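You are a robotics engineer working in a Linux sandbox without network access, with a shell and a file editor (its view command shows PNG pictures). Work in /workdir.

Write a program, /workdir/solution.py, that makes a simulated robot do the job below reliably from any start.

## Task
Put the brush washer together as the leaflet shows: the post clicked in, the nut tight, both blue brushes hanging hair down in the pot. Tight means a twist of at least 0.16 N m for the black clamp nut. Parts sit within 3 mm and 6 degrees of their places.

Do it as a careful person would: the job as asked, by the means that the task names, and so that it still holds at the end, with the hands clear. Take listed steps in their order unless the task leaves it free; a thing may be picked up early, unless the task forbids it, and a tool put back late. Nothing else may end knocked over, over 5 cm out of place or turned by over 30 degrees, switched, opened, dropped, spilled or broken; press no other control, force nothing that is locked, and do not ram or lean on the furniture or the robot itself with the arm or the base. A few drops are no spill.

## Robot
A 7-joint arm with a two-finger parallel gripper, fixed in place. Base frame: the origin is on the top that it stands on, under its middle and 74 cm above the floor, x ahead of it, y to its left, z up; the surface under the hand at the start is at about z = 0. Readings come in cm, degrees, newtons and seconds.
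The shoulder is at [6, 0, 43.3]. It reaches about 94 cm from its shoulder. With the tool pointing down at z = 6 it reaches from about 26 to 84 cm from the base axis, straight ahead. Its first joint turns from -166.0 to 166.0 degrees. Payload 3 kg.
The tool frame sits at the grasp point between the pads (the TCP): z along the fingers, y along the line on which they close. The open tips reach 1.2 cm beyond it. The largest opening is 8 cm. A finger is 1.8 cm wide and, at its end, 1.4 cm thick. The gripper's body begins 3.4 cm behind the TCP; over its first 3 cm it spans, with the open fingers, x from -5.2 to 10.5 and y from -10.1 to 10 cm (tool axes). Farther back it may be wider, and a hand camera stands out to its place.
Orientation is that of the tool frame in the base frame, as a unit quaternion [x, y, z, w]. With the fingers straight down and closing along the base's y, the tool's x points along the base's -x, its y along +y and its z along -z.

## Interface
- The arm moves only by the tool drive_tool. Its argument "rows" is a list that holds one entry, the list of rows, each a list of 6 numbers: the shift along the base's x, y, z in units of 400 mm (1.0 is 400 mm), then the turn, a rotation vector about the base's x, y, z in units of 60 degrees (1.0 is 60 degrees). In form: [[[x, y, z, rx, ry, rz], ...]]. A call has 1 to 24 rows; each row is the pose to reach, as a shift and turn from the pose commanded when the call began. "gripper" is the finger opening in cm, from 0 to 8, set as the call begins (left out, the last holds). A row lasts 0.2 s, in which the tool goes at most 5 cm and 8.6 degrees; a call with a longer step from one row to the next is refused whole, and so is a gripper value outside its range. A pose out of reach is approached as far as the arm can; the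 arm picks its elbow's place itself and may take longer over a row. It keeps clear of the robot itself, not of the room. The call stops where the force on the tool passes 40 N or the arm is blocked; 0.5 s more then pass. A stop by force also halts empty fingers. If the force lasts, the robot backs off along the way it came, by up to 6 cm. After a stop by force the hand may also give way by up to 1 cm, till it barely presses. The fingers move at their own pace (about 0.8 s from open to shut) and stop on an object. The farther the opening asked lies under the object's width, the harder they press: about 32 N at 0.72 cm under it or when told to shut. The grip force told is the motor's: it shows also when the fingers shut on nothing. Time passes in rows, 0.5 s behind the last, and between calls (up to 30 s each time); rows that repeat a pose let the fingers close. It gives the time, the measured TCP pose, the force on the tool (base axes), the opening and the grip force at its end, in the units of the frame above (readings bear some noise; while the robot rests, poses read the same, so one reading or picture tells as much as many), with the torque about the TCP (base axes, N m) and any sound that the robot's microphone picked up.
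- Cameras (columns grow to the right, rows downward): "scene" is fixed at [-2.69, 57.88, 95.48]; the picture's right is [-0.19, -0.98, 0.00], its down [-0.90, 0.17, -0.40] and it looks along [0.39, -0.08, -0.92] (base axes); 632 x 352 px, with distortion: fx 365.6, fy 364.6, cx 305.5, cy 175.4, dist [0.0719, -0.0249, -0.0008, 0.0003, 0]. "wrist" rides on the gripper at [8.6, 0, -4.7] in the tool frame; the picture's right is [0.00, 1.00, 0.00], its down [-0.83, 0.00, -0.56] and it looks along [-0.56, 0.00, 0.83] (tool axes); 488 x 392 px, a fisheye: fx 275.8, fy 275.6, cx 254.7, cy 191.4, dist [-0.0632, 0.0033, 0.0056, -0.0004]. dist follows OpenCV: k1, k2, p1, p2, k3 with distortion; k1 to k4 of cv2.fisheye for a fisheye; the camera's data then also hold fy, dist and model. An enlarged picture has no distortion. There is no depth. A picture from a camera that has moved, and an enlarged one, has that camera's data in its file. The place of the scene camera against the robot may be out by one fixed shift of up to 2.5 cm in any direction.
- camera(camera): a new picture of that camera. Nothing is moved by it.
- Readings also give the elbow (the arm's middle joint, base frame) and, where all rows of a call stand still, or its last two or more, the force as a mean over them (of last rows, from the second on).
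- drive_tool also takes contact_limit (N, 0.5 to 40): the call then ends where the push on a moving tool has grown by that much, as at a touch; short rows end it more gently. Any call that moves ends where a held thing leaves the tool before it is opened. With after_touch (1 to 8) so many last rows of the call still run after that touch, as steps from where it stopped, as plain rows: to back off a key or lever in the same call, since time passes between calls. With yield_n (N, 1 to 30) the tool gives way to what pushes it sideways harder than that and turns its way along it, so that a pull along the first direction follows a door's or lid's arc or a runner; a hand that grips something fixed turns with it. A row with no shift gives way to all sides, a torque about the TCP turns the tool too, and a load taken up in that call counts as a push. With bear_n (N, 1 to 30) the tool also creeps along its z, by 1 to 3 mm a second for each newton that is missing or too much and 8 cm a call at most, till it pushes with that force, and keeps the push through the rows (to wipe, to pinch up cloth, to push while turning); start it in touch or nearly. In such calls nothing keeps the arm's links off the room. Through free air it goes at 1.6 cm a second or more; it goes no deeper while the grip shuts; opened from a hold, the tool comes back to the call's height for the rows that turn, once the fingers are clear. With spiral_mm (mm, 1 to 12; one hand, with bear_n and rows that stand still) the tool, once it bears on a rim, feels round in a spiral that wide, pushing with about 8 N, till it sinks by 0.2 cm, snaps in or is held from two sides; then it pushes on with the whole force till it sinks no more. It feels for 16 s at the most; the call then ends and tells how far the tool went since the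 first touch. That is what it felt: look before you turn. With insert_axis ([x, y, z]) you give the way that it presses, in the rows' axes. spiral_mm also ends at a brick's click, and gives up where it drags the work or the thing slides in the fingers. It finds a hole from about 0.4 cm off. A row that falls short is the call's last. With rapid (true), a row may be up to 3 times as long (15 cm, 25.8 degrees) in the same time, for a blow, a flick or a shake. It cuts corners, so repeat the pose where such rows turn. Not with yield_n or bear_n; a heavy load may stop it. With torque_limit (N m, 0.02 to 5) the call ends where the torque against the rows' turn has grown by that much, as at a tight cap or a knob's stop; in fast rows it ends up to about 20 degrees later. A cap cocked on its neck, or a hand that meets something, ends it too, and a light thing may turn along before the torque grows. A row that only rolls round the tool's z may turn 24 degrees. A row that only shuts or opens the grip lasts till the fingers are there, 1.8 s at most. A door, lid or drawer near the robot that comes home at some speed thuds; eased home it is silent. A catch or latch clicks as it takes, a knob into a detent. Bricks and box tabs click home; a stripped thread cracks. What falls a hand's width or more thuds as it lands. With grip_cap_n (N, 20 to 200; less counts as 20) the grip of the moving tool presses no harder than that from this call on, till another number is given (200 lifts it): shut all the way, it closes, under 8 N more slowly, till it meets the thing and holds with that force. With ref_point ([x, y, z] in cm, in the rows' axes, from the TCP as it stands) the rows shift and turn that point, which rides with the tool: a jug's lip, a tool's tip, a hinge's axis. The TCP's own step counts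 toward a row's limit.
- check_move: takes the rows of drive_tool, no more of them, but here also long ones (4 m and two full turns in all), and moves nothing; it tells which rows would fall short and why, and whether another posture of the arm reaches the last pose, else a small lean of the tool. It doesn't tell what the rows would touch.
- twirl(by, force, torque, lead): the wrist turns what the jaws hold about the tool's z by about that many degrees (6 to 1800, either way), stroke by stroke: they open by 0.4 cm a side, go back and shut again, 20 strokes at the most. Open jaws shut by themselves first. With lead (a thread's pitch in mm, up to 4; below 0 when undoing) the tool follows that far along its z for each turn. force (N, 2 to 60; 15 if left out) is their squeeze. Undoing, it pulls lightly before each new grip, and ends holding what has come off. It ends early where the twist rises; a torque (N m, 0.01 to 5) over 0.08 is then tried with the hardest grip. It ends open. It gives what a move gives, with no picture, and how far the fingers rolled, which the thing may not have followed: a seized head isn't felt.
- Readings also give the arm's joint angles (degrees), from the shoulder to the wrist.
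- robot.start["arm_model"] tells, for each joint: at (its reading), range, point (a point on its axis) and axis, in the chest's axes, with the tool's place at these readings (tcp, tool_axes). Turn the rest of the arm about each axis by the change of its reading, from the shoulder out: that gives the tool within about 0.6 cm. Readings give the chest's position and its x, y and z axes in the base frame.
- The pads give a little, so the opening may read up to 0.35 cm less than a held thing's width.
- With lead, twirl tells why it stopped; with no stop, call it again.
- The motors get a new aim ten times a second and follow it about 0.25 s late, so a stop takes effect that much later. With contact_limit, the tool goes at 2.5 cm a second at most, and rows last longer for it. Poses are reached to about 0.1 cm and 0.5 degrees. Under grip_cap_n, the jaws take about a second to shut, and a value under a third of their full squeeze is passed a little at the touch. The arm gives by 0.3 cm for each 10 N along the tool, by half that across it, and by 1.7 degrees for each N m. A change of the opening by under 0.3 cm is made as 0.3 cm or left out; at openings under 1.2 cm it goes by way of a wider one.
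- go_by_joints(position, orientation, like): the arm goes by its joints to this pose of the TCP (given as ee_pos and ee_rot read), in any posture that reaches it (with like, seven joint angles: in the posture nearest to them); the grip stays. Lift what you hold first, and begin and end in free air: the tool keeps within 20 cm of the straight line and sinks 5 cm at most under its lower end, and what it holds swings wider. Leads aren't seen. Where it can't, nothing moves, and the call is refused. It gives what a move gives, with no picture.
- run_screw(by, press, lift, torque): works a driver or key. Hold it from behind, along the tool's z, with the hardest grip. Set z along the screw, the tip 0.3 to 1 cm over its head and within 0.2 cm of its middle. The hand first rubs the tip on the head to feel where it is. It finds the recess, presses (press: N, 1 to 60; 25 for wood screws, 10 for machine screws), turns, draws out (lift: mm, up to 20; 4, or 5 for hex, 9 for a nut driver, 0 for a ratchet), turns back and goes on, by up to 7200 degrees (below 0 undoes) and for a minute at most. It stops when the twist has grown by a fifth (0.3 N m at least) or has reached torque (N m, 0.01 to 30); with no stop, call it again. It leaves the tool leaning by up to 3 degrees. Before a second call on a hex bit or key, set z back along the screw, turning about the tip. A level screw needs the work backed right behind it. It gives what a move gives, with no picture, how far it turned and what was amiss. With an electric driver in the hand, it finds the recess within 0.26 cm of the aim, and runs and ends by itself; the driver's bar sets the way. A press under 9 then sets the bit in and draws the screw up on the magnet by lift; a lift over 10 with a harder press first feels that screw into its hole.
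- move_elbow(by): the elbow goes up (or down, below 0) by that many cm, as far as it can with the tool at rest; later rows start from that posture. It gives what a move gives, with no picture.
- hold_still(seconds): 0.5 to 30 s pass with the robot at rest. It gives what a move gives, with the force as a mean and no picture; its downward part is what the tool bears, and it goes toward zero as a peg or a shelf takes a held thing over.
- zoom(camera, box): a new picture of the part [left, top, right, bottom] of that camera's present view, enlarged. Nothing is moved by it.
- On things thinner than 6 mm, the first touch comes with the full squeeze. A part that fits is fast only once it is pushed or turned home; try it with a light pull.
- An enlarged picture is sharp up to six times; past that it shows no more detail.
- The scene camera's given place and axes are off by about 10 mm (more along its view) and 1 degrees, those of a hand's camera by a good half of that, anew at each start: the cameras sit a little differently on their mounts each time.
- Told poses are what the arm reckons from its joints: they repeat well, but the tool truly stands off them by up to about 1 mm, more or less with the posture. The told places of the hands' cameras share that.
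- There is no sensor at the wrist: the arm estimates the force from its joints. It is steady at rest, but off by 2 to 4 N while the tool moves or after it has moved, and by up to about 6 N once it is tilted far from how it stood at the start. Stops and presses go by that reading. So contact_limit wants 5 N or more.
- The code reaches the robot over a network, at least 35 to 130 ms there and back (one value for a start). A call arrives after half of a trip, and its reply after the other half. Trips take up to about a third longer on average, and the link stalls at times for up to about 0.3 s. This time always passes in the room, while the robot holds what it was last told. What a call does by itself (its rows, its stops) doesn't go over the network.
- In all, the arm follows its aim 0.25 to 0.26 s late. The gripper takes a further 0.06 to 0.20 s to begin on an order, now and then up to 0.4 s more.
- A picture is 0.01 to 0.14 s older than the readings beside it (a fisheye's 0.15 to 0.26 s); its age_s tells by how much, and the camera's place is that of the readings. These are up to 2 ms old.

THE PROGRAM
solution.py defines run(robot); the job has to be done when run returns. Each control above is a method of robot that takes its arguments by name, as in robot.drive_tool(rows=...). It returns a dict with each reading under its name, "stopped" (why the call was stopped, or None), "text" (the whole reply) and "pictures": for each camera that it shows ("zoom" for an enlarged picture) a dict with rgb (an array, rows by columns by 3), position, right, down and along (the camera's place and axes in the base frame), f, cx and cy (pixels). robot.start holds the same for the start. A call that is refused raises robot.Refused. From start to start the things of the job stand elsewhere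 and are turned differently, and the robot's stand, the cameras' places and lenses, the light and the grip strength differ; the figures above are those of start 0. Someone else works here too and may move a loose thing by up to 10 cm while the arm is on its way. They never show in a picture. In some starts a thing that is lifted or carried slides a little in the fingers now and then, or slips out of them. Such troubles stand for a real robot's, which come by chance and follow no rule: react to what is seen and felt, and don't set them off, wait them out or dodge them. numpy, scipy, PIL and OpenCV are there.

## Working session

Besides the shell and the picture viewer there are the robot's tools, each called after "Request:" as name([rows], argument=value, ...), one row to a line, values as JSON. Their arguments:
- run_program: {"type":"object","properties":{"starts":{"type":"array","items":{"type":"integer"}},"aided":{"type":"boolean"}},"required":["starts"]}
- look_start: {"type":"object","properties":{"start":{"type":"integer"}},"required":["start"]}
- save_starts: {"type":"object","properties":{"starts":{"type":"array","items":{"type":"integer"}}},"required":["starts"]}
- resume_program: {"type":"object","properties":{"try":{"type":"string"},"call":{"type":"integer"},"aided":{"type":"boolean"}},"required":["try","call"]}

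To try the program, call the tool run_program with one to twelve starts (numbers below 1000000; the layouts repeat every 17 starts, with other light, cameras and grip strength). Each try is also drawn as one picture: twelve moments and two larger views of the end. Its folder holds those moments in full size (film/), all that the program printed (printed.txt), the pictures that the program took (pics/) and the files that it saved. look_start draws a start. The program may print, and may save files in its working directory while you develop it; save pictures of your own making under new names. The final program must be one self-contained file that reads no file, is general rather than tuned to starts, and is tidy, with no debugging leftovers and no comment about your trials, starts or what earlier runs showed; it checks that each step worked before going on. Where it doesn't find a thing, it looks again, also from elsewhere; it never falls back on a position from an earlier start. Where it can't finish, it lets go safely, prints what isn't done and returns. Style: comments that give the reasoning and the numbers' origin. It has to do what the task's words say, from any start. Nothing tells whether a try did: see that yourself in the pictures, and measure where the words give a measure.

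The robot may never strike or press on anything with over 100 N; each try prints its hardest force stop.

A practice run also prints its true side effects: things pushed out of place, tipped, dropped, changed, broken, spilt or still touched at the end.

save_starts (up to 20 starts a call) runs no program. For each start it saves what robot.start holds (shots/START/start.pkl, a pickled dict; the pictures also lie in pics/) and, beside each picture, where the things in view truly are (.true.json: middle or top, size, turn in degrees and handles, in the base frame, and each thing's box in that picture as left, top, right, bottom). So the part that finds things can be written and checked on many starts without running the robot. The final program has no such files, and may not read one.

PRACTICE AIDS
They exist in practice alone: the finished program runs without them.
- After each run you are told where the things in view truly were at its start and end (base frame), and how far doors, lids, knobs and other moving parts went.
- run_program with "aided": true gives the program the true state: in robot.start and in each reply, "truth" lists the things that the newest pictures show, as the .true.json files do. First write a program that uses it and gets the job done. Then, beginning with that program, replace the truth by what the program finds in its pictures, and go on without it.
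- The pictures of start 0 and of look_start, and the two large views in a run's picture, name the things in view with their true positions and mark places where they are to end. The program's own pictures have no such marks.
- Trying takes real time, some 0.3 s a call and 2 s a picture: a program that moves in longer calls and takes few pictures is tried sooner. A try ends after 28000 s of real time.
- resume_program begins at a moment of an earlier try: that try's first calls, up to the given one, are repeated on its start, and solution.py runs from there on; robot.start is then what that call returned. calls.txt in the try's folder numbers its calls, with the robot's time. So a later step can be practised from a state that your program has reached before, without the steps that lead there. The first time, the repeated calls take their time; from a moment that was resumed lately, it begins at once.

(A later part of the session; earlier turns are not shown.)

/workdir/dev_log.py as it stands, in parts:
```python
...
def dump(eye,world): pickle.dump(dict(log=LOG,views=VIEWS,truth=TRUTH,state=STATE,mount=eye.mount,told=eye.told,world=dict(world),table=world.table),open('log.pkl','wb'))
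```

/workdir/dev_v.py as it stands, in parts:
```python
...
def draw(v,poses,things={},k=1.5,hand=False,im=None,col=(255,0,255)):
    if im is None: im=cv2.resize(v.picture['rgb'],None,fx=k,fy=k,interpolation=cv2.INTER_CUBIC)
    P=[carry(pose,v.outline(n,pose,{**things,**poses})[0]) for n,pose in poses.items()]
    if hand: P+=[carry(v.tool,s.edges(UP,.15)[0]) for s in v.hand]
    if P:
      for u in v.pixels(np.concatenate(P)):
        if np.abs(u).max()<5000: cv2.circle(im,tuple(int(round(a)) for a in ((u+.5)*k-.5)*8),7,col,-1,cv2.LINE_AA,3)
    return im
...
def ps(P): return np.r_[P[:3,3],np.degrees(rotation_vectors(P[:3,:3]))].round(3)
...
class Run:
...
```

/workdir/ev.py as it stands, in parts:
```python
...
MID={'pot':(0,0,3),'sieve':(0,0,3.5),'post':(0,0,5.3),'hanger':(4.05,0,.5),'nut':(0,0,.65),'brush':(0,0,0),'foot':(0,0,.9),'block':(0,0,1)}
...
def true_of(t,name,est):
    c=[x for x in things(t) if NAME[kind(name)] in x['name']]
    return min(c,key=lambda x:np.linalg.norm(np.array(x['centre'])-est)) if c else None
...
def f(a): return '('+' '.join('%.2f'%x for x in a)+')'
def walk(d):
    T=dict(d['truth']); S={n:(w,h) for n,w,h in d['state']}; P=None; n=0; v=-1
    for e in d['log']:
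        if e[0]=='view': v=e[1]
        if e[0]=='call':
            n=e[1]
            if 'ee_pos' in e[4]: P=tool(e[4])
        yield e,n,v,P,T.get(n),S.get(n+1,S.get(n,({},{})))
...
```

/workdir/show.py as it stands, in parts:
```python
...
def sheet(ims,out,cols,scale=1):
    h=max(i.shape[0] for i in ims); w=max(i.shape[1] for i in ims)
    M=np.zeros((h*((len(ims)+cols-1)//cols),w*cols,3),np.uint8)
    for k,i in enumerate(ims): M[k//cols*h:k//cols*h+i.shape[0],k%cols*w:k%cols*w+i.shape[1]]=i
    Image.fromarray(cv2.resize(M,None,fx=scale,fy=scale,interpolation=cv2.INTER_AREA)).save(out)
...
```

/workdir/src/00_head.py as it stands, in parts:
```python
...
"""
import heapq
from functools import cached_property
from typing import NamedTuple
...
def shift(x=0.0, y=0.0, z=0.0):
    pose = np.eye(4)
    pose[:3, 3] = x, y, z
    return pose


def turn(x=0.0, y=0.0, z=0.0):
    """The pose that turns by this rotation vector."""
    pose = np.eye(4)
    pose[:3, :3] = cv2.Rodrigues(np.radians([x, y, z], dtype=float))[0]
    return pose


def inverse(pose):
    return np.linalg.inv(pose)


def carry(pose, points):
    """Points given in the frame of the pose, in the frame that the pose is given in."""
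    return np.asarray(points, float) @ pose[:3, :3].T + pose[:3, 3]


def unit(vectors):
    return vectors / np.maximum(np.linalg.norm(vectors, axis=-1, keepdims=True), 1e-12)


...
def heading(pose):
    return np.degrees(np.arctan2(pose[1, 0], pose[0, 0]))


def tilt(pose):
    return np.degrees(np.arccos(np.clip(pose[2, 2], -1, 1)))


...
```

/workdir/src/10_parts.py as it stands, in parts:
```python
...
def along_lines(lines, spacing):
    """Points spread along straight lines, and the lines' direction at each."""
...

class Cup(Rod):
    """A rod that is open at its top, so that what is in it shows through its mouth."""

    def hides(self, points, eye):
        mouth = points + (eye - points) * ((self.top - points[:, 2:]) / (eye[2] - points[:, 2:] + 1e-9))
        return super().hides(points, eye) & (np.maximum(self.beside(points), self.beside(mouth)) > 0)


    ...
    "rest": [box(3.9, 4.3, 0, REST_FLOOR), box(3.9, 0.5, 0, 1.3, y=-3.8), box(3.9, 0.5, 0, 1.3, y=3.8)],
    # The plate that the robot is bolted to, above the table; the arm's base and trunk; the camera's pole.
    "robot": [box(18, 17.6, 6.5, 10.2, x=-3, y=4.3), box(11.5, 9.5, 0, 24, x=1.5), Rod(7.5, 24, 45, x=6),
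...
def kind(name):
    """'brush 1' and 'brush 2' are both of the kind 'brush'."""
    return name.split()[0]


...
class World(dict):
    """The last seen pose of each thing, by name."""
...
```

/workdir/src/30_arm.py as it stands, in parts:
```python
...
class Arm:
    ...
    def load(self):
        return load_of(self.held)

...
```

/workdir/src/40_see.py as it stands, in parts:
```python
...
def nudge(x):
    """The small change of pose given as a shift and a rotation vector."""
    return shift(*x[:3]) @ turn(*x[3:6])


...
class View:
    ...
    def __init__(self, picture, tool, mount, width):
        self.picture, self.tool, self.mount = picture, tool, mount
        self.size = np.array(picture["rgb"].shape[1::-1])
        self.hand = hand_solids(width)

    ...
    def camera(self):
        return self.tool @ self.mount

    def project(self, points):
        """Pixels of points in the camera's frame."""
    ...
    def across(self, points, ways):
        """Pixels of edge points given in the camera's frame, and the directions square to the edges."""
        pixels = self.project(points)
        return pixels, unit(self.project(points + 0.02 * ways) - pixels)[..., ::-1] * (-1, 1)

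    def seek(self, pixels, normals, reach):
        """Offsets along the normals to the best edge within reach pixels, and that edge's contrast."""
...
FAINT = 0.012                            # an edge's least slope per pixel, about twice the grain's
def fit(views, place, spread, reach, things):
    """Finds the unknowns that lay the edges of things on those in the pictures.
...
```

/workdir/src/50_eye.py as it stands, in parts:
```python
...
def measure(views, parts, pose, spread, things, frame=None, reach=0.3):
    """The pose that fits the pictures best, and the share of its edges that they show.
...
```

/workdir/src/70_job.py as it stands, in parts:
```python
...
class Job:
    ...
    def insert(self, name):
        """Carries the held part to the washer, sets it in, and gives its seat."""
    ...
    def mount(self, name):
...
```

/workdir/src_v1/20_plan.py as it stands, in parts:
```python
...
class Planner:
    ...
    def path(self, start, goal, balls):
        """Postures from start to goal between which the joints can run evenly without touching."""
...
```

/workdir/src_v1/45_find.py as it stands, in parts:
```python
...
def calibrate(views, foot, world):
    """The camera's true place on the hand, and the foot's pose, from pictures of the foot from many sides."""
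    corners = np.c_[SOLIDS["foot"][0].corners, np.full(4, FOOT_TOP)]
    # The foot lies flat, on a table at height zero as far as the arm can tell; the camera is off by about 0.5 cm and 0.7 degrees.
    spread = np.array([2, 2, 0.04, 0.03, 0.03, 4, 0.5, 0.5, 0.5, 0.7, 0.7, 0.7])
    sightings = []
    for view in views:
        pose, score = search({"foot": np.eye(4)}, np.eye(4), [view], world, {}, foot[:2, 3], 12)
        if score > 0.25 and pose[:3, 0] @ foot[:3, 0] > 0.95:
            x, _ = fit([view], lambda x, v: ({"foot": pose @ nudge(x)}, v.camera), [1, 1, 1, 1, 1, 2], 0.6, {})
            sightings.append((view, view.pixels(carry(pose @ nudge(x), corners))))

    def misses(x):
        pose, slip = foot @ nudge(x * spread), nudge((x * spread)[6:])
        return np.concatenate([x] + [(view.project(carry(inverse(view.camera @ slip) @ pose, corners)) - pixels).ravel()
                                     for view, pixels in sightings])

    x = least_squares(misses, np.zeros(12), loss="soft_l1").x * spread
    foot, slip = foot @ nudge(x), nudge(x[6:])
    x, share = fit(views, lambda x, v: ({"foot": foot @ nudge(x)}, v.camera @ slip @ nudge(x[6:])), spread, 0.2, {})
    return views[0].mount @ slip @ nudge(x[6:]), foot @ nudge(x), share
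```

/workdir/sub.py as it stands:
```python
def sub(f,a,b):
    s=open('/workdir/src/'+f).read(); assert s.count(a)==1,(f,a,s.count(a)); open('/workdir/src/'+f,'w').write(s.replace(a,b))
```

View /workdir/tmp/a.png

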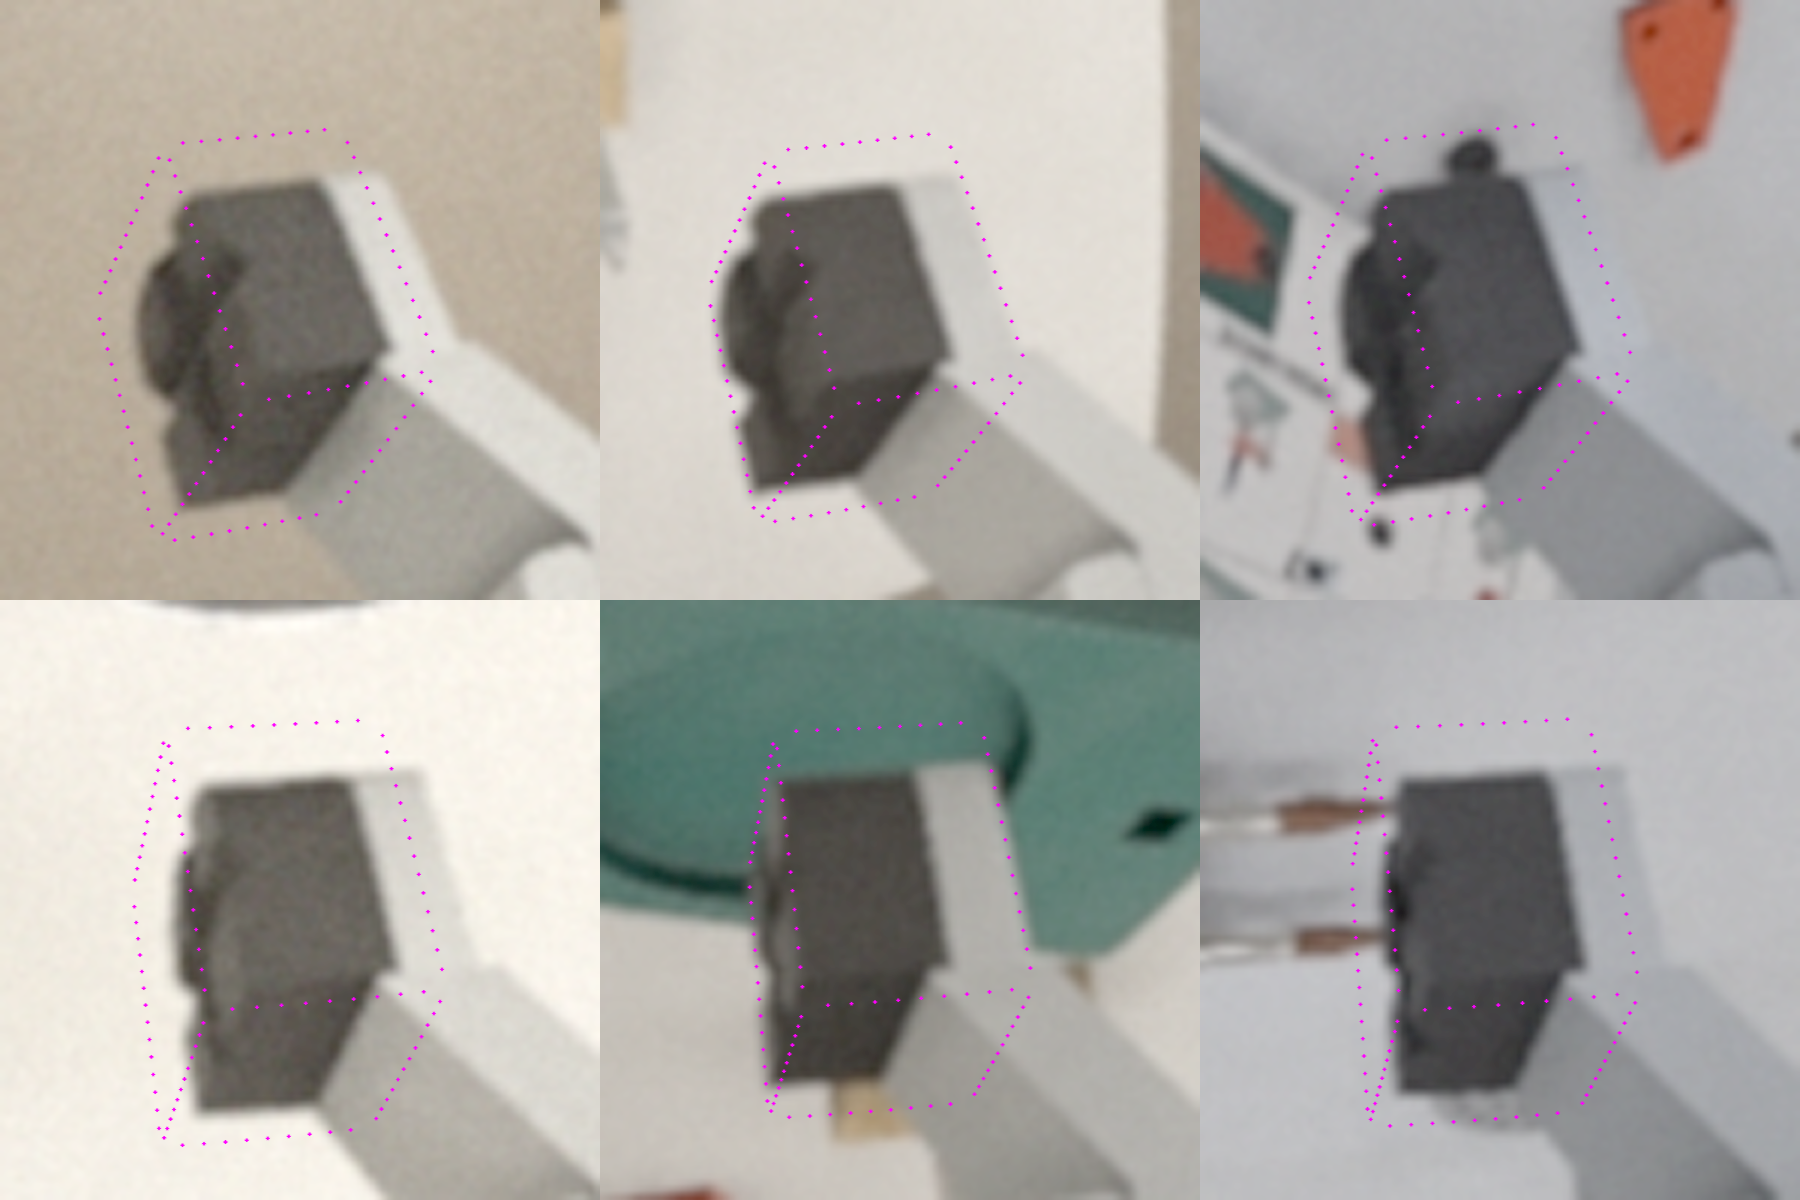

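```bash
cd /workdir && cat > tmp/cal1.py <<'E'
# truth-assisted mounts
import sys; sys.path.insert(0,'.')
from ev import *
out={}
for r in sorted(glob.glob('runs/01[67]_*')):
    R=Run(r.split('/')[1]); L=[]; items=[]; ncal=None
    for e,n,v,P,t,(w,h) in walk(R.__dict__):
        if e[0] in('measure','say'): L.append(e)
        if e[0]=='say' and e[1].startswith('calibrate'): ncal=v+1; F0=true_of(t,'foot',0)
        if e[0]=='say' and e[1].startswith('near') and 'brush' not in e[1]:
            m=L[-3]; name=e[1].split()[1]; pose=m[8][0]; est=carry(pose,MID[name]); x=true_of(t,name,est)
            if x is None or m[8][1]<.5 or x['tilt']>0 or np.linalg.norm(est-x['centre'])>.6: continue
            c=np.array(x['centre']); c[2]=MID[name][2]+2*(name=='post')
            if abs(c[2]-x['centre'][2])>.06: continue
            items.append((m[1],m[2],shift(*c)@turn(z=heading(pose))@shift(*-np.array(MID[name])),MID[name]))
    foot=[e for e in R.log if e[0]=='search' and 'foot' in e[2]][1][9][0]
    w0=[s for s in R.state if 'pot' in s[1]][0][1]['foot']
    items.append((list(range(ncal)),{'foot':np.eye(4)},shift(*F0['centre'][:2],0)@turn(z=heading(w0)),(0,0,0)))
    owner={}; views=[]
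    for k,(ids,parts,pose,mid) in enumerate(items):
        for i in ids: owner[id(R.V[i])]=k; views.append(R.V[i])
    def place(x,v):
        k=owner[id(v)]; ids,parts,pose,mid=items[k]; y=x[6+4*k:10+4*k]
        p=shift(*y[:3])@pose@shift(*mid)@turn(z=y[3])@shift(*-np.array(mid))
        return {n:p@at for n,at in parts.items()},v.camera@nudge(x)
    x,sh=fit(views,place,[.3,.3,.3,.5,.5,.5]+[.004,.004,.003,1]*len(items),.35,{})
    M=R.mount@nudge(x); out[r]=M
    d=carry(inverse(M),(0,0,0)); e0=carry(R.mount,d)
    print(r[5:],len(items),round(sh,2),f(x[:6]),'old mount sees TCP at',f(e0),flush=True)
pickle.dump(out,open('tmp/mounts.pkl','wb'))
E
time python tmp/cal1.py
```

```text
016_start16 7 0.63 (-0.05 -0.00 0.07 0.02 0.13 -0.06) old mount sees TCP at (0.04 0.02 -0.07)
016_start2 6 0.65 (0.01 -0.03 0.04 -0.00 -0.01 0.08) old mount sees TCP at (-0.00 0.00 -0.05)
016_start29 6 0.77 (-0.01 -0.06 0.07 -0.06 -0.01 0.12) old mount sees TCP at (-0.00 0.02 -0.08)
016_start3 5 0.75 (0.00 -0.03 -0.02 -0.10 -0.04 0.07) old mount sees TCP at (-0.03 0.01 0.01)
016_start6 2 0.72 (-0.06 -0.06 0.05 -0.07 -0.00 0.07) old mount sees TCP at (-0.01 0.06 -0.07)
016_start7 6 0.62 (0.01 -0.14 0.05 -0.10 -0.08 0.19) old mount sees TCP at (-0.08 0.02 -0.10)
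017_start100 6 0.69 (0.02 -0.05 0.07 -0.03 -0.08 0.06) old mount sees TCP at (-0.00 -0.00 -0.08)
017_start101 8 0.59 (0.03 -0.05 0.07 -0.14 0.02 -0.10) old mount sees TCP at (0.01 -0.04 -0.06)
017_start102 6 0.53 (-0.09 -0.02 0.07 0.12 0.05 0.11) old mount sees TCP at (0.01 0.09 -0.09)
017_start103 7 0.7 (-0.03 -0.08 -0.01 -0.08 -0.01 -0.06) old mount sees TCP at (-0.06 0.03 -0.02)
017_start104 6 0.75 (-0.03 0.02 0.11 0.07 0.04 0.09) old mount sees TCP at (0.07 0.03 -0.09)
017_start105 6 0.67 (0.05 -0.07 0.03 -0.05 0.03 -0.06) old mount sees TCP at (-0.04 -0.06 -0.05)
017_start106 6 0.68 (-0.03 -0.13 -0.02 -0.18 0.08 -0.22) old mount sees TCP at (-0.11 -0.00 -0.03)
017_start107 5 0.74 (-0.02 -0.12 -0.01 -0.11 -0.00 0.13) old mount sees TCP at (-0.10 0.03 -0.05)
017_start108 6 0.74 (0.02 -0.11 -0.00 -0.05 -0.01 -0.05) old mount sees TCP at (-0.09 -0.02 -0.05)
017_start109 6 0.61 (0.02 -0.03 0.07 -0.10 -0.02 0.08) old mount sees TCP at (0.02 -0.01 -0.05)
017_start110 6 0.61 (-0.13 -0.07 0.01 -0.07 0.18 -0.03) old mount sees TCP at (-0.05 0.10 -0.04)
017_start111 6 0.66 (-0.01 -0.05 0.01 -0.05 0.04 -0.09) old mount sees TCP at (-0.03 -0.01 -0.03)
real	0m33.766s
user	0m33.080s
sys	0m1.644s
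```

```bash
cd /workdir && cat > tmp/cal2.py <<'E'
import sys; sys.path.insert(0,'.')
from ev import *
import copy
MS=pickle.load(open('tmp/mounts.pkl','rb'))
def lines(p):
    a,z1,z0,y1,y2,y3,a2=p
    return [[(a,.2,z1),(a,y1,z1)],[(a,y1,z1),(a,y2,z0)],[(a-.2,y3,z0),(-a2,y3,z0)],[(-a2,.1,z0),(-a2,y3-.05,z0)]]
p0=np.array([.87,.9,-.85,.98,.98,.85,.87])
def prep(r,M=None):
    R=Run(r.split('/')[1]); M=MS[r] if M is None else M; vs=[]
    for lo,hi in((7.9,8.1),(2.9,3.1),(4.9,5.1)):
        vs+=[(R.V[i],R.views[i][2]) for i,x in enumerate(R.views) if lo<x[2]<hi and 'dist' in x[0]][:4]
    return R,M,vs
def edge(p,w):
    P=[];W=[]
    for a,b in np.array(lines(p)):
        t=np.linspace(.12,.88,7)[:,None]; P.append(a+(b-a)*t); W.append(np.tile(unit(b-a),(7,1)))
    P=np.concatenate(P)+(0,w/2,0); W=np.concatenate(W)
    return np.r_[P,P*(1,-1,1)],np.r_[W,W*(1,-1,1)]
def cam(M,d,p,w):
    P,W=edge(p,w); F=inverse(M)@shift(*d); return carry(F,P),W@F[:3,:3].T
D=[prep(r) for r in MS]
p=p0.copy(); ds=np.zeros((len(D),3))
for reach in (9,6,4,3,2,2):
    obs=[]
    for k,(R,M,vs) in enumerate(D):
        for v,w in vs:
            px,nr=v.across(*cam(M,ds[k],p,w)); o,c=v.seek(px,nr,reach); obs.append((k,v,w,px+nr*o[:,None],nr,np.clip(c/FAINT/4,0,1)))
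    def res(x):
        pp=x[:7]; dd=x[7:].reshape(-1,3)
        return np.concatenate([((v.project(cam(D[k][1],dd[k],pp,w)[0])-t)*nr).sum(1)*c for k,v,w,t,nr,c in obs]+[dd.ravel()*2,dd.mean(0)*1000,[(pp[0]-pp[6])*0]])
    s=least_squares(res,np.r_[p,ds.ravel()],loss='soft_l1',f_scale=.5,max_nfev=4); p=s.x[:7]; ds=s.x[7:].reshape(-1,3)
    print(reach,p,np.median(np.abs(s.fun)),flush=True)
for r,d,(R,M,vs) in zip(MS,ds,D): print(r[5:],f(d),'old mount',f(carry(R.mount@inverse(M),d)))
print(ds.std(0))
print(s.fun[:len(obs)*56].reshape(-1,2,4,7).mean((0,1)))
pickle.dump((p,ds),open('tmp/pads.pkl','wb'))
E
time python tmp/cal2.py
```

```text
9 [ 0.843  0.884 -0.729  0.965  0.964  0.785  0.841] 0.7480515233373739
6 [ 0.832  0.879 -0.652  0.95   0.957  0.817  0.79 ] 0.49068072245586125
4 [ 0.838  0.878 -0.708  0.944  0.956  0.793  0.812] 0.3368745672441517
3 [ 0.852  0.868 -0.673  0.934  0.947  0.804  0.756] 0.255463526742826
2 [ 0.881  1.124 -0.436  0.928  0.94   0.787  0.733] 0.1675888500018623
2 [ 0.808  0.996 -0.565  0.928  0.94   0.786  0.805] 0.15904133763867104
016_start16 (0.00 0.02 -0.15) old mount (0.04 0.04 -0.22)
016_start2 (0.06 -0.01 -0.12) old mount (0.06 -0.01 -0.17)
016_start29 (0.09 0.00 -0.13) old mount (0.08 0.02 -0.21)
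016_start3 (0.07 0.03 -0.13) old mount (0.04 0.05 -0.12)
016_start6 (0.09 -0.04 -0.18) old mount (0.08 0.02 -0.25)
016_start7 (0.02 -0.08 -0.14) old mount (-0.06 -0.06 -0.24)
017_start100 (0.09 0.00 -0.14) old mount (0.08 -0.00 -0.22)
017_start101 (-0.04 -0.02 -0.17) old mount (-0.03 -0.06 -0.23)
017_start102 (-0.02 0.09 -0.06) old mount (-0.01 0.18 -0.15)
017_start103 (0.17 0.01 -0.13) old mount (0.11 0.04 -0.15)
017_start104 (0.04 -0.01 -0.12) old mount (0.11 0.03 -0.22)
017_start105 (0.04 0.05 -0.08) old mount (0.01 -0.01 -0.13)
017_start106 (0.07 0.01 -0.14) old mount (-0.04 0.00 -0.17)
017_start107 (0.08 0.02 -0.12) old mount (-0.01 0.06 -0.17)
017_start108 (0.15 0.03 -0.13) old mount (0.05 0.01 -0.18)
017_start109 (0.10 0.04 -0.18) old mount (0.12 0.03 -0.24)
017_start110 (0.02 0.14 -0.14) old mount (-0.03 0.24 -0.18)
017_start111 (0.09 0.00 -0.15) old mount (0.06 -0.01 -0.18)
[0.051 0.046 0.029]
[[ 0.072  0.088  0.097  0.058  0.038  0.049 -0.021]
 [ 0.024  0.028  0.009  0.001 -0.024 -0.01  -0.012]
 [ 0.038  0.031  0.028  0.02   0.019  0.007  0.006]
 [-0.026 -0.038 -0.048 -0.04  -0.044 -0.035 -0.023]]
real	0m28.254s
user	0m29.305s
sys	0m1.488s
```

```bash
cd /workdir && python - <<'E'
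s=open('tmp/cal2.py').read()
s=s.replace("s=least_squares(res,np.r_[p,ds.ravel()],loss='soft_l1',f_scale=.5,max_nfev=4); p=s.x[:7]; ds=s.x[7:].reshape(-1,3)",
"""x=np.r_[p,ds.ravel()]; r0=res(x); J=np.stack([(res(x+1e-3*e)-r0)/1e-3 for e in np.eye(len(x))],1); dx=0*x
    for it in range(8):
        wt=1/np.sqrt(1+((r0+J@dx)/(.25*reach))**2); wt[len(obs)*56:]=1; dx=np.linalg.lstsq(J*wt[:,None],-r0*wt,rcond=None)[0]
    x=x+dx; p=x[:7]; ds=x[7:].reshape(-1,3); s=type('S',(),{'fun':res(x)})""")
s=s.replace("(9,6,4,3,2,2)","(9,6,4,3,2,2,2)")
open('tmp/cal2.py','w').write(s)
E
time python tmp/cal2.py
```

```text
9 [ 0.87   0.861 -0.702  0.931  0.938  0.783  0.739] 0.18570019700483936
6 [ 0.873  0.858 -0.703  0.928  0.939  0.784  0.737] 0.15691509441895268
4 [ 0.873  0.858 -0.703  0.927  0.939  0.784  0.737] 0.16938074346789406
3 [ 0.873  0.858 -0.702  0.927  0.939  0.785  0.739] 0.17579300402769993
2 [ 0.873  0.859 -0.702  0.927  0.939  0.784  0.74 ] 0.17384445801313098
2 [ 0.872  0.86  -0.702  0.927  0.94   0.784  0.739] 0.17385263909536575
2 [ 0.873  0.859 -0.702  0.927  0.939  0.785  0.739] 0.17362417145965686
016_start16 (-0.06 0.01 -0.02) old mount (-0.02 0.03 -0.08)
016_start2 (-0.00 -0.02 0.01) old mount (-0.01 -0.02 -0.04)
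016_start29 (0.03 -0.00 0.00) old mount (0.02 0.01 -0.08)
016_start3 (0.01 0.03 0.00) old mount (-0.02 0.04 0.02)
016_start6 (0.02 -0.04 -0.05) old mount (0.01 0.02 -0.12)
016_start7 (-0.04 -0.08 -0.00) old mount (-0.12 -0.07 -0.10)
017_start100 (0.02 -0.00 -0.01) old mount (0.02 -0.01 -0.09)
017_start101 (-0.11 -0.03 -0.03) old mount (-0.09 -0.07 -0.10)
017_start102 (-0.08 0.08 0.07) old mount (-0.07 0.17 -0.02)
017_start103 (0.11 0.00 0.00) old mount (0.05 0.03 -0.02)
017_start104 (-0.02 -0.01 0.01) old mount (0.05 0.02 -0.08)
017_start105 (-0.02 0.04 0.06) old mount (-0.05 -0.02 0.01)
017_start106 (0.01 0.00 -0.00) old mount (-0.10 -0.00 -0.03)
017_start107 (0.02 0.02 0.01) old mount (-0.07 0.05 -0.03)
017_start108 (0.08 0.02 0.00) old mount (-0.01 0.00 -0.05)
017_start109 (0.03 0.04 -0.05) old mount (0.06 0.02 -0.10)
017_start110 (-0.03 0.13 -0.00) old mount (-0.08 0.23 -0.04)
017_start111 (0.02 -0.00 -0.02) old mount (-0.00 -0.01 -0.05)
[0.051 0.046 0.029]
[[ 0.081  0.085  0.107  0.052  0.043  0.031 -0.031]
 [ 0.138  0.137  0.127  0.127  0.101  0.114  0.136]
 [ 0.143  0.13   0.132  0.115  0.12   0.102  0.106]
 [-0.026 -0.032 -0.04  -0.038 -0.036 -0.033 -0.035]]
real	0m16.532s
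user	0m16.995s
sys	0m1.259s
```

```bash
cd /workdir && python - <<'E'
from sub import sub
sub('10_parts.py','''class Cup(Rod):''','''class Lines:
    """Straight edges that bound no solid."""
    bottom = top = 0

    def __init__(self, *lines):
        self.lines = lines

    def edges(self, eye, spacing):
        return along_lines(self.lines, spacing)


class Cup(Rod):''')
sub('10_parts.py','''    # The plate that the robot''','''    # The clear edges of a finger's black pad, in the tool's axes from the middle of its face.
    "pad": [Lines([(0.87, 0.2, 0.86), (0.87, 0.93, 0.86)], [(0.87, 0.93, 0.86), (0.87, 0.94, -0.7)],
                  [(0.67, 0.785, -0.7), (-0.74, 0.785, -0.7)], [(-0.74, 0.1, -0.7), (-0.74, 0.73, -0.7)])],
    # The plate that the robot''')
sub('40_see.py','''self.picture, self.tool, self.mount = picture, tool, mount''','''self.picture, self.tool, self.mount, self.width = picture, tool, mount, width''')
sub('00_head.py','''import heapq
''','''import copy
import heapq
''')
s=open('src/45_find.py').read()
a=s.index('    x = least_squares(misses')
s=s[:a]+'''    # The foot tells how the camera is turned.  The finger pads, so much nearer, tell where it sits.
    of_pads = [copy.copy(view) for view in views]
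    for view in of_pads:
        view.hand = []

    def place(x, view):
        pads = {f"pad {side}": view.tool @ np.diag([1, side, 1, 1]) @ shift(y=view.width / 2) for side in (1, -1)}
        return pads if view in of_pads else {"foot": foot @ nudge(x)}, view.camera @ slip @ nudge(x[6:])

    x = least_squares(misses, np.zeros(12), loss="soft_l1").x * spread
    foot, slip = foot @ nudge(x), nudge(x[6:])
    for reach in (0.4, 0.2):
        x, share = fit(views + of_pads, place, spread, reach, {})
        foot, slip = foot @ nudge(x), slip @ nudge(x[6:])
    return views[0].mount @ slip, foot, share

'''
open('src/45_find.py','w').write(s)
E
cat > tmp/cal3.py <<'E'
import sys; sys.path.insert(0,'.')
from ev import *
MS=pickle.load(open('tmp/mounts.pkl','rb')); E={}; out={}
for r in MS:
    R=Run(r.split('/')[1]); L=[]; old=R.mount.copy(); o=''
    ncal=[v for e,n,v,*_ in walk(R.__dict__) if e[0]=='say' and e[1].startswith('calibrate')][0]+1
    foot=[e for e in R.log if e[0]=='search' and 'foot' in e[2]][1][9][0]
    R.mount[:]=R.told; w=World(); M,F,sh=calibrate([R.V[i] for i in range(ncal)],foot,w); out[r]=M
    print(r[5:],round(sh,2),'vs truth-assisted',f(ps(inverse(MS[r])@M)),'table %.2f'%F[2,3],flush=True)
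    for e,n,v,P,t,(w,h) in walk(R.__dict__):
        if e[0] in('measure','say'): L.append(e)
        if e[0]=='say' and e[1].startswith('near'):
            m=L[-3]; name=kind(e[1].split()[1]); pose=m[8][0].copy(); est=carry(pose,MID[name]); x=true_of(t,name,est)
            if x is None or m[8][1]<.5 or np.linalg.norm(est-x['centre'])>.6: continue
            for tag,MM,tz in (('old',old,R.table),('new',M,F[2,3])):
                R.mount[:]=MM; p0=pose.copy()
                if name!='brush': p0[2,3]=tz+2*(name=='post')
                p,s=measure([R.V[i] for i in m[1]],m[2],p0,m[4],m[5])
                E.setdefault((name,tag),[]).append(np.r_[P[:3,:3].T@(carry(p,MID[name])-x['centre']),s])
for k in sorted(E): a=np.array(E[k]); print(k,len(a),'mean',f(a.mean(0)),'sd',f(a.std(0)),'max',f(np.abs(a).max(0)[:3]))
pickle.dump(out,open('tmp/mounts2.pkl','wb'))
E
time python tmp/cal3.py
```

```text
016_start16 0.96 vs truth-assisted (0.01 -0.07 -0.01 -0.09 -0.10 0.15) table -0.07
016_start2 0.94 vs truth-assisted (-0.01 0.00 -0.01 -0.02 0.01 -0.16) table -0.06
016_start29 0.96 vs truth-assisted (-0.02 0.02 -0.01 0.04 0.03 -0.10) table -0.03
016_start3 0.95 vs truth-assisted (-0.05 0.02 0.00 0.07 0.10 -0.01) table -0.06
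016_start6 0.93 vs truth-assisted (0.02 0.01 0.06 0.06 0.06 -0.04) table -0.10
016_start7 0.89 vs truth-assisted (0.06 -0.04 0.01 -0.13 -0.01 -0.24) table -0.09
017_start100 0.96 vs truth-assisted (-0.03 0.02 0.01 0.04 0.10 -0.10) table -0.04
017_start101 0.92 vs truth-assisted (0.04 -0.11 -0.02 -0.05 -0.13 0.03) table -0.14
017_start102 0.9 vs truth-assisted (-0.13 -0.07 -0.07 -0.26 0.28 0.03) table 0.03
017_start103 0.95 vs truth-assisted (-0.02 0.11 0.04 0.14 0.08 0.06) table -0.00Traceback (most recent call last):
  File "/workdir/tmp/cal3.py", line 8, in <module>
    R.mount[:]=R.told; w=World(); M,F,sh=calibrate([R.V[i] for i in range(ncal)],foot,w); out[r]=M
                                         ~~~~~~~~~^^^^^^^^^^^^^^^^^^^^^^^^^^^^^^^^^^^^^^
  File "/workdir/src/45_find.py", line 111, in calibrate
    pose, score = search({"foot": np.eye(4)}, np.eye(4), [view], world, {}, foot[:2, 3], 12)
                                                                            ~~~~^^^^^^^
TypeError: 'NoneType' object is not subscriptable

real	1m25.361s
user	1m17.118s
sys	0m3.042s
```

```bash
cd /workdir && sed -i "s/foot=\[e for e in R.log if e\[0\]=='search' and 'foot' in e\[2\]\]\[1\]\[9\]\[0\]/foot=[e for e in R.log if e[0]=='search' and 'foot' in e[2] and e[6]==100][-1][9][0]/" tmp/cal3.py && time python tmp/cal3.py | tail -22
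```

```text
017_start102 0.9 vs truth-assisted (-0.13 -0.07 -0.07 -0.26 0.28 0.03) table 0.03
017_start103 0.95 vs truth-assisted (-0.02 0.11 0.04 0.14 0.08 0.06) table -0.00
017_start104 0.96 vs truth-assisted (0.01 -0.01 -0.03 -0.01 -0.01 -0.03) table -0.03
017_start105 0.91 vs truth-assisted (-0.04 0.01 -0.04 -0.03 -0.04 0.05) table -0.05
017_start106 0.95 vs truth-assisted (0.00 0.01 0.03 -0.02 -0.03 0.07) table -0.04
017_start107 0.94 vs truth-assisted (-0.05 0.02 -0.00 -0.04 0.10 -0.10) table -0.05
017_start108 0.95 vs truth-assisted (-0.04 0.07 0.04 0.01 0.03 0.02) table -0.06
017_start109 0.95 vs truth-assisted (-0.06 0.02 0.03 0.15 0.07 -0.05) table -0.06
017_start110 0.87 vs truth-assisted (-0.15 -0.05 -0.01 -0.10 0.21 0.33) table -0.10
017_start111 0.97 vs truth-assisted (0.00 0.01 0.02 0.01 -0.05 0.05) table -0.04
('brush', 'new') 37 mean (0.00 -0.02 -0.09 0.86) sd (0.04 0.05 0.03 0.07) max (0.10 0.09 0.16)
('brush', 'old') 37 mean (-0.02 0.01 -0.14 0.86) sd (0.05 0.07 0.03 0.05) max (0.11 0.19 0.23)
('hanger', 'new') 17 mean (-0.00 -0.01 -0.06 0.90) sd (0.05 0.04 0.03 0.03) max (0.09 0.10 0.15)
('hanger', 'old') 17 mean (-0.02 0.01 -0.11 0.88) sd (0.06 0.04 0.03 0.06) max (0.11 0.09 0.16)
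('nut', 'new') 16 mean (-0.05 0.03 -0.01 0.64) sd (0.05 0.06 0.04 0.06) max (0.14 0.20 0.07)
('nut', 'old') 16 mean (-0.06 0.04 -0.06 0.63) sd (0.06 0.08 0.04 0.06) max (0.18 0.27 0.12)
('post', 'new') 17 mean (-0.05 -0.02 0.00 0.83) sd (0.06 0.05 0.03 0.03) max (0.19 0.09 0.07)
('post', 'old') 17 mean (-0.07 0.01 -0.04 0.83) sd (0.07 0.07 0.04 0.04) max (0.22 0.15 0.10)
('pot', 'new') 18 mean (-0.08 0.02 0.05 0.60) sd (0.04 0.07 0.02 0.07) max (0.16 0.16 0.10)
('pot', 'old') 18 mean (-0.08 0.03 -0.00 0.61) sd (0.05 0.08 0.03 0.06) max (0.17 0.24 0.08)
('sieve', 'new') 20 mean (-0.03 -0.00 0.08 0.71) sd (0.13 0.04 0.08 0.12) max (0.31 0.10 0.31)
('sieve', 'old') 20 mean (-0.04 0.01 0.01 0.69) sd (0.13 0.05 0.09 0.13) max (0.32 0.11 0.27)
real	2m35.786s
user	2m19.165s
sys	0m4.470s
```

```bash
cd /workdir && cat > tmp/cal4.py <<'E'
import sys; sys.path.insert(0,'.')
from ev import *
MS=pickle.load(open('tmp/mounts2.pkl','rb'))
for r in MS:
    R=Run(r.split('/')[1]); L=[]; R.mount[:]=MS[r]
    for e,n,v,P,t,(w,h) in walk(R.__dict__):
        if e[0] in('measure','say'): L.append(e)
        if e[0]=='say' and e[1].startswith('near sieve'):
            m=L[-3]; name='sieve'; pose=m[3].copy(); est=carry(pose,MID[name]); x=true_of(t,name,est)
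            if x is None or np.linalg.norm(est-x['centre'])>.9: continue
            pose[2,3]=-.05; o=''; ax=unit(P[:3,0]*(1,1,0))
            for d in (0,-.3,.3):
                p,s=measure([R.V[i] for i in m[1]],m[2],shift(*ax*d)@pose,(.2,.2,.02,.1,.1,1),m[5],reach=.25)
                er=carry(p,MID[name])-x['centre']; o+=' | %.2f x %5.2f z %5.2f'%(s,er@ax,er[2])
            print(r[5:],'lean %.0f'%(180-tilt(P)),'start %5.2f'%((est-x['centre'])@ax),o)
E
time python tmp/cal4.py
```

```text
016_start16 lean 30 start -0.08  | 0.70 x  0.07 z -0.08 | 0.35 x -0.36 z -0.07 | 0.75 x  0.11 z -0.07
016_start16 lean 30 start -0.30  | 0.34 x -0.31 z -0.08 | 0.28 x -0.53 z -0.05 | 0.75 x  0.08 z -0.07
016_start2 lean 30 start -0.32  | 0.37 x -0.38 z -0.09 | 0.28 x -0.57 z -0.07 | 0.77 x  0.05 z -0.04
016_start29 lean 0 start -0.04  | 0.87 x  0.00 z -0.05 | 0.53 x -0.23 z -0.09 | 0.55 x  0.18 z -0.00
016_start3 lean 0 start -0.06  | 0.76 x -0.02 z -0.08 | 0.35 x -0.29 z -0.06 | 0.48 x  0.19 z -0.01
016_start7 lean 0 start -0.33  | 0.45 x -0.23 z -0.08 | 0.20 x -0.63 z -0.05 | 0.74 x -0.06 z -0.06
017_start100 lean 0 start -0.07  | 0.76 x  0.02 z -0.05 | 0.33 x -0.22 z -0.07 | 0.53 x  0.15 z -0.01
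017_start101 lean 30 start  0.09  | 0.69 x  0.10 z -0.08 | 0.39 x -0.12 z -0.10 | 0.51 x  0.31 z -0.03
017_start101 lean 30 start  0.12  | 0.73 x  0.13 z -0.07 | 0.47 x -0.09 z -0.10 | 0.55 x  0.36 z -0.02
017_start101 lean 30 start  0.06  | 0.74 x  0.07 z -0.08 | 0.44 x -0.15 z -0.10 | 0.51 x  0.28 z -0.03
017_start102 lean 0 start -0.21  | 0.72 x -0.12 z -0.02 | 0.41 x -0.37 z -0.08 | 0.41 x  0.01 z -0.02
017_start103 lean 15 start -0.07  | 0.78 x -0.10 z -0.05 | 0.49 x -0.25 z -0.06 | 0.38 x  0.14 z -0.03
017_start103 lean 15 start -0.03  | 0.85 x -0.05 z -0.05 | 0.50 x -0.21 z -0.07 | 0.40 x  0.19 z -0.03
017_start104 lean 30 start  0.09  | 0.81 x  0.04 z -0.05 | 0.54 x -0.10 z -0.08 | 0.45 x  0.33 z -0.02
017_start105 lean 0 start -0.07  | 0.72 x -0.04 z -0.04 | 0.37 x -0.25 z -0.09 | 0.40 x  0.20 z  0.00
017_start106 lean 0 start -0.10  | 0.78 x -0.05 z -0.06 | 0.38 x -0.29 z -0.09 | 0.43 x  0.16 z -0.00
017_start107 lean 0 start  0.53  | 0.39 x  0.53 z -0.06 | 0.48 x  0.16 z -0.00 | 0.41 x  0.81 z -0.06
017_start108 lean 0 start -0.25  | 0.53 x -0.25 z -0.11 | 0.24 x -0.48 z -0.05 | 0.77 x -0.08 z -0.05
017_start109 lean 0 start  0.13  | 0.81 x  0.09 z -0.09 | 0.40 x -0.10 z -0.09 | 0.53 x  0.35 z -0.01
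017_start110 lean 0 start  0.00  | 0.77 x  0.06 z -0.06 | 0.37 x -0.22 z -0.06 | 0.47 x  0.24 z -0.03
017_start111 lean 0 start  0.04  | 0.77 x  0.04 z -0.02 | 0.54 x -0.19 z -0.11 | 0.41 x  0.29 z -0.03
real	0m21.554s
user	0m19.973s
sys	0m0.576s
```

```bash
cd /workdir && cat > tmp/t22.py <<'E'
import sys; sys.path.insert(0,'.')
from ev import *
MS=pickle.load(open('tmp/mounts2.pkl','rb')); ims=[]
for r,i in [('100',21),('101',50),('101',91),('108',129),('108',155),('111',111),('111',125),('111',146)]:
    R=Run('017_start'+r); R.mount[:]=MS['runs/017_start'+r]
    m=[e for e in R.log if e[0]=='measure' and i in e[1] and 'foot' in e[2]] or [e for e in R.log if e[0]=='measure' and i-1 in e[1] and 'foot' in e[2]]
    m=m[0]; V=[R.V[j] for j in m[1]]; p,s=measure(V,m[2],m[3],m[4],m[5],reach=.5); v=V[-1]; k=488/v.size[0]
    im=draw(v,{n:p@at for n,at in m[2].items()},m[5],k,im=cv2.resize(v.picture['rgb'],None,fx=k,fy=k,interpolation=cv2.INTER_CUBIC)); cv2.putText(im,'%s %.2f %.2f'%(r,m[8][1],s),(5,20),0,.6,(255,0,0),2); ims.append(im[:488])
sheet(ims,'tmp/a.png',4)
E
python tmp/t22.py
```

```text
(no output)
```

View /workdir/tmp/a.png

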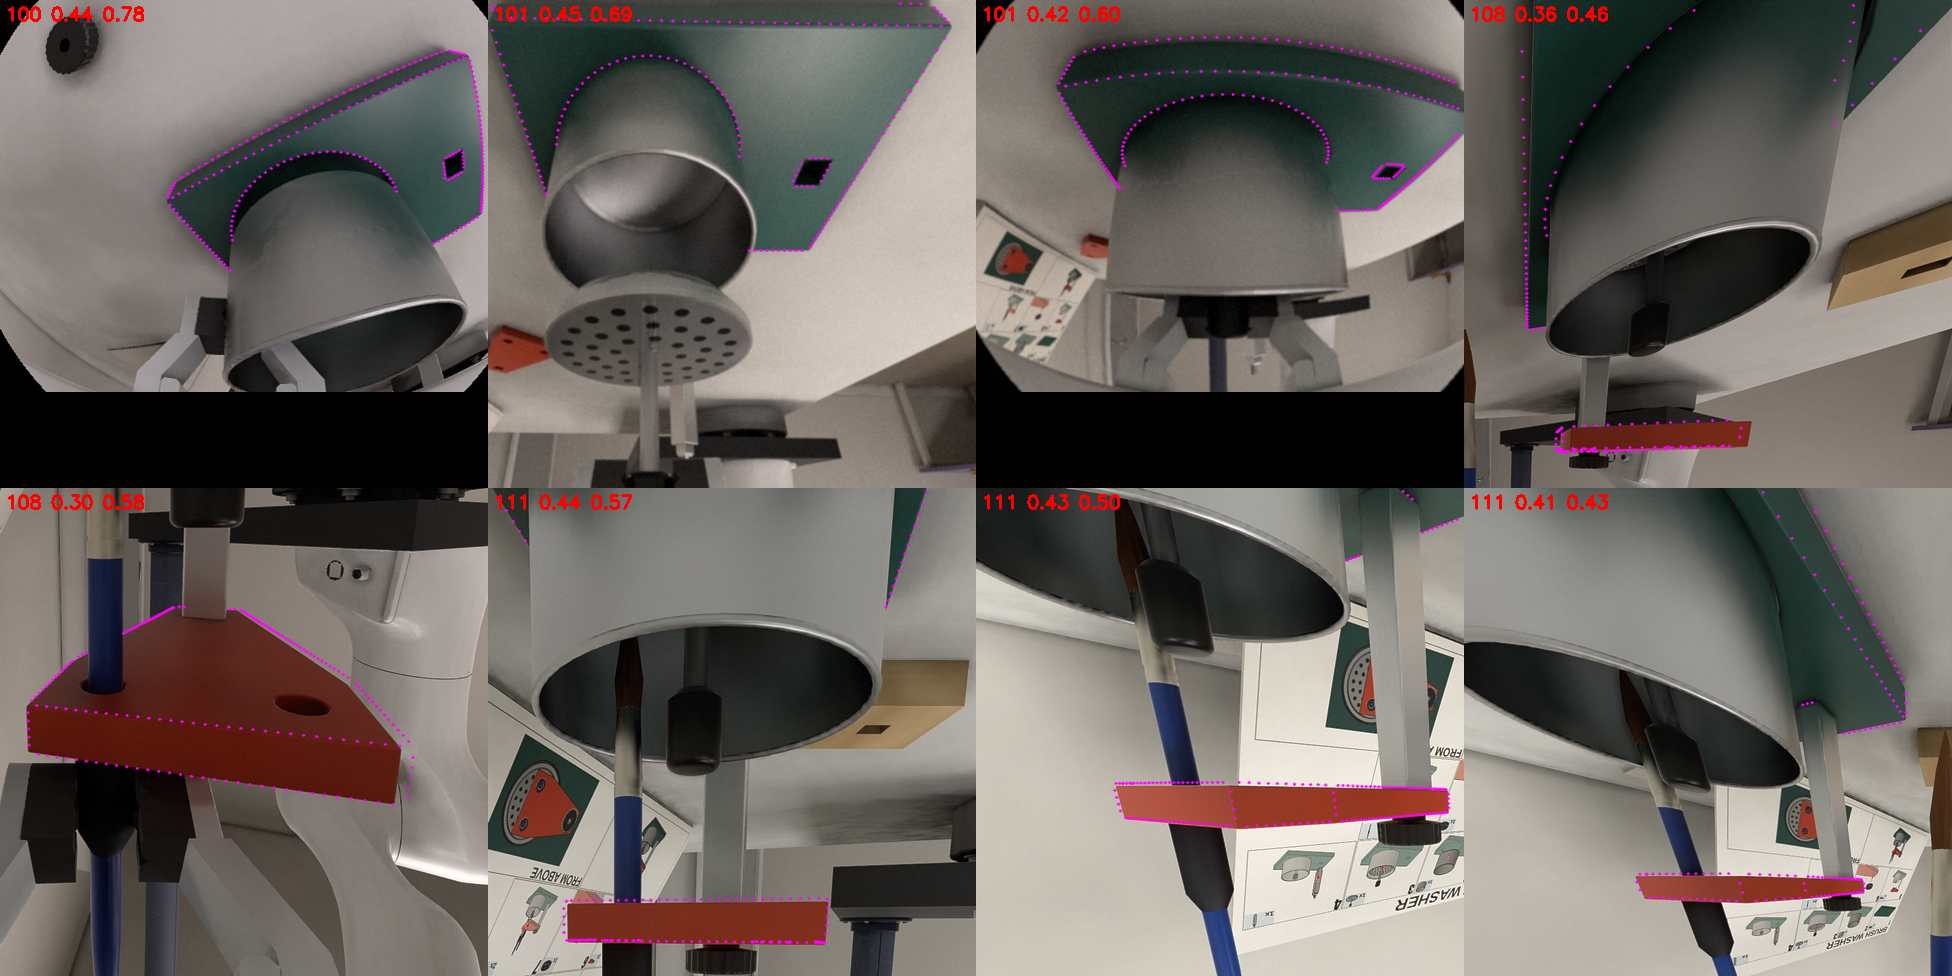

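```bash
cd /workdir && grep -n "" runs/017_start101/calls.txt | sed -n '617,626p' | cut -c1-200; cat > solution.py <<'E'
def run(robot):
    def show(o):
        t=o['truth']; t=t['things'] if isinstance(t,dict) else t
        print(o.get('clock'),o.get('heard',''),o.get('wrist_force'),[(x['centre'],x['tilt']) for x in t if 'wash brush' in x['name'] or 'hanger' in x['name']])
    show(robot.camera(camera='scene'))
    show(robot.drive_tool(rows=[[[0.0]*6]],gripper=3.0))
    for i in range(4): show(robot.drive_tool(rows=[[[0.0]*6]]))
E
```

```text
617:617 991.5 s drive_tool
618:618 994.7 s drive_tool
619:619 995.8 s hold_still
620:620 996.0 s camera
621:621 996.1 s zoom
622:622 997.0 s zoom
623:623 998.2 s drive_tool
624:624 1000.1 s drive_tool
625:625 1001.2 s hold_still
626:626 1001.3 s camera
```

Request:
resume_program(try="017_start101", call=622, aided=true)

```text
start 101: the program ran to its end; ended at 1002 s after 6 calls; force stops 0; side effects: none; picture: runs/018_start101/film.png
truly, at the start (base frame, cm): brush washer foot middle [55.5, 22.2, 0.9], turned 97.0 degrees; steel rinsing pot middle [54.1, 41.5, 3.0], turned 26.0 degrees; rinsing sieve middle [87.6, 23.1, 3.5], turned 155.0 degrees; red brush hanger middle [30.4, 37.8, 0.5], turned -37.0 degrees; blue wash brush middle [70.9, 35.1, 1.6], turned 90.0 degrees; blue wash brush middle [70.9, 39.9, 1.6], turned 90.0 degrees; square washer post middle [39.3, 19.9, 7.3], turned -35.0 degrees; black clamp nut middle [30.1, 13.9, 0.7], turned -50.0 degrees; small peg block middle [39.3, 19.9, 1.0], turned -35.0 degrees; double brush rest middle [71.5, 37.5, 0.8], turned 0.0 degrees
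truly, at the end (base frame, cm): brush washer foot middle [55.5, 22.1, 0.9], turned 97.0 degrees; steel rinsing pot middle [55.1, 24.6, 4.0], turned 1.0 degrees; rinsing sieve middle [54.9, 24.5, 4.9], turned -47.0 degrees; red brush hanger middle [55.7, 20.7, 12.3], turned 96.0 degrees; blue wash brush middle [57.2, 24.8, 12.8], turned -64.0 degrees; blue wash brush middle [53.3, 24.4, 12.8], turned 16.0 degrees; square washer post middle [56.2, 16.7, 7.1], turned -83.0 degrees; black clamp nut middle [56.2, 16.7, 13.5], turned -73.0 degrees; small peg block middle [39.2, 19.4, 1.0], turned -33.0 degrees; double brush rest middle [71.6, 37.6, 0.8], turned 0.0 degrees; leaflet middle [22.7, 57.2, 13.3], turned 1.0 degrees
None  None [([55.7, 20.7, 12.3], 0), ([57.3, 24.8, 12.8], 0), ([53.2, 24.4, 13.2], 2)]
998.4  [2.2, 1.4, 2.0] [([55.7, 20.7, 12.3], 0), ([57.2, 24.8, 12.8], 3), ([53.3, 24.4, 12.8], 1)]
999.2  [2.2, 1.2, 2.1] [([55.7, 20.7, 12.3], 0), ([57.2, 24.8, 12.8], 0), ([53.3, 24.4, 12.8], 0)]
1000.1  [2.4, 1.3, 2.1] [([55.7, 20.7, 12.3], 0), ([57.2, 24.8, 12.8], 0), ([53.3, 24.4, 12.8], 0)]
1000.9  [2.1, 1.3, 2.2] [([55.7, 20.7, 12.3], 0), ([57.2, 24.8, 12.8], 0), ([53.3, 24.4, 12.8], 0)]
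1001.7  [2.3, 1.6, 2.2] [([55.7, 20.7, 12.3], 0), ([57.2, 24.8, 12.8], 0), ([53.3, 24.4, 12.8], 0)]
```

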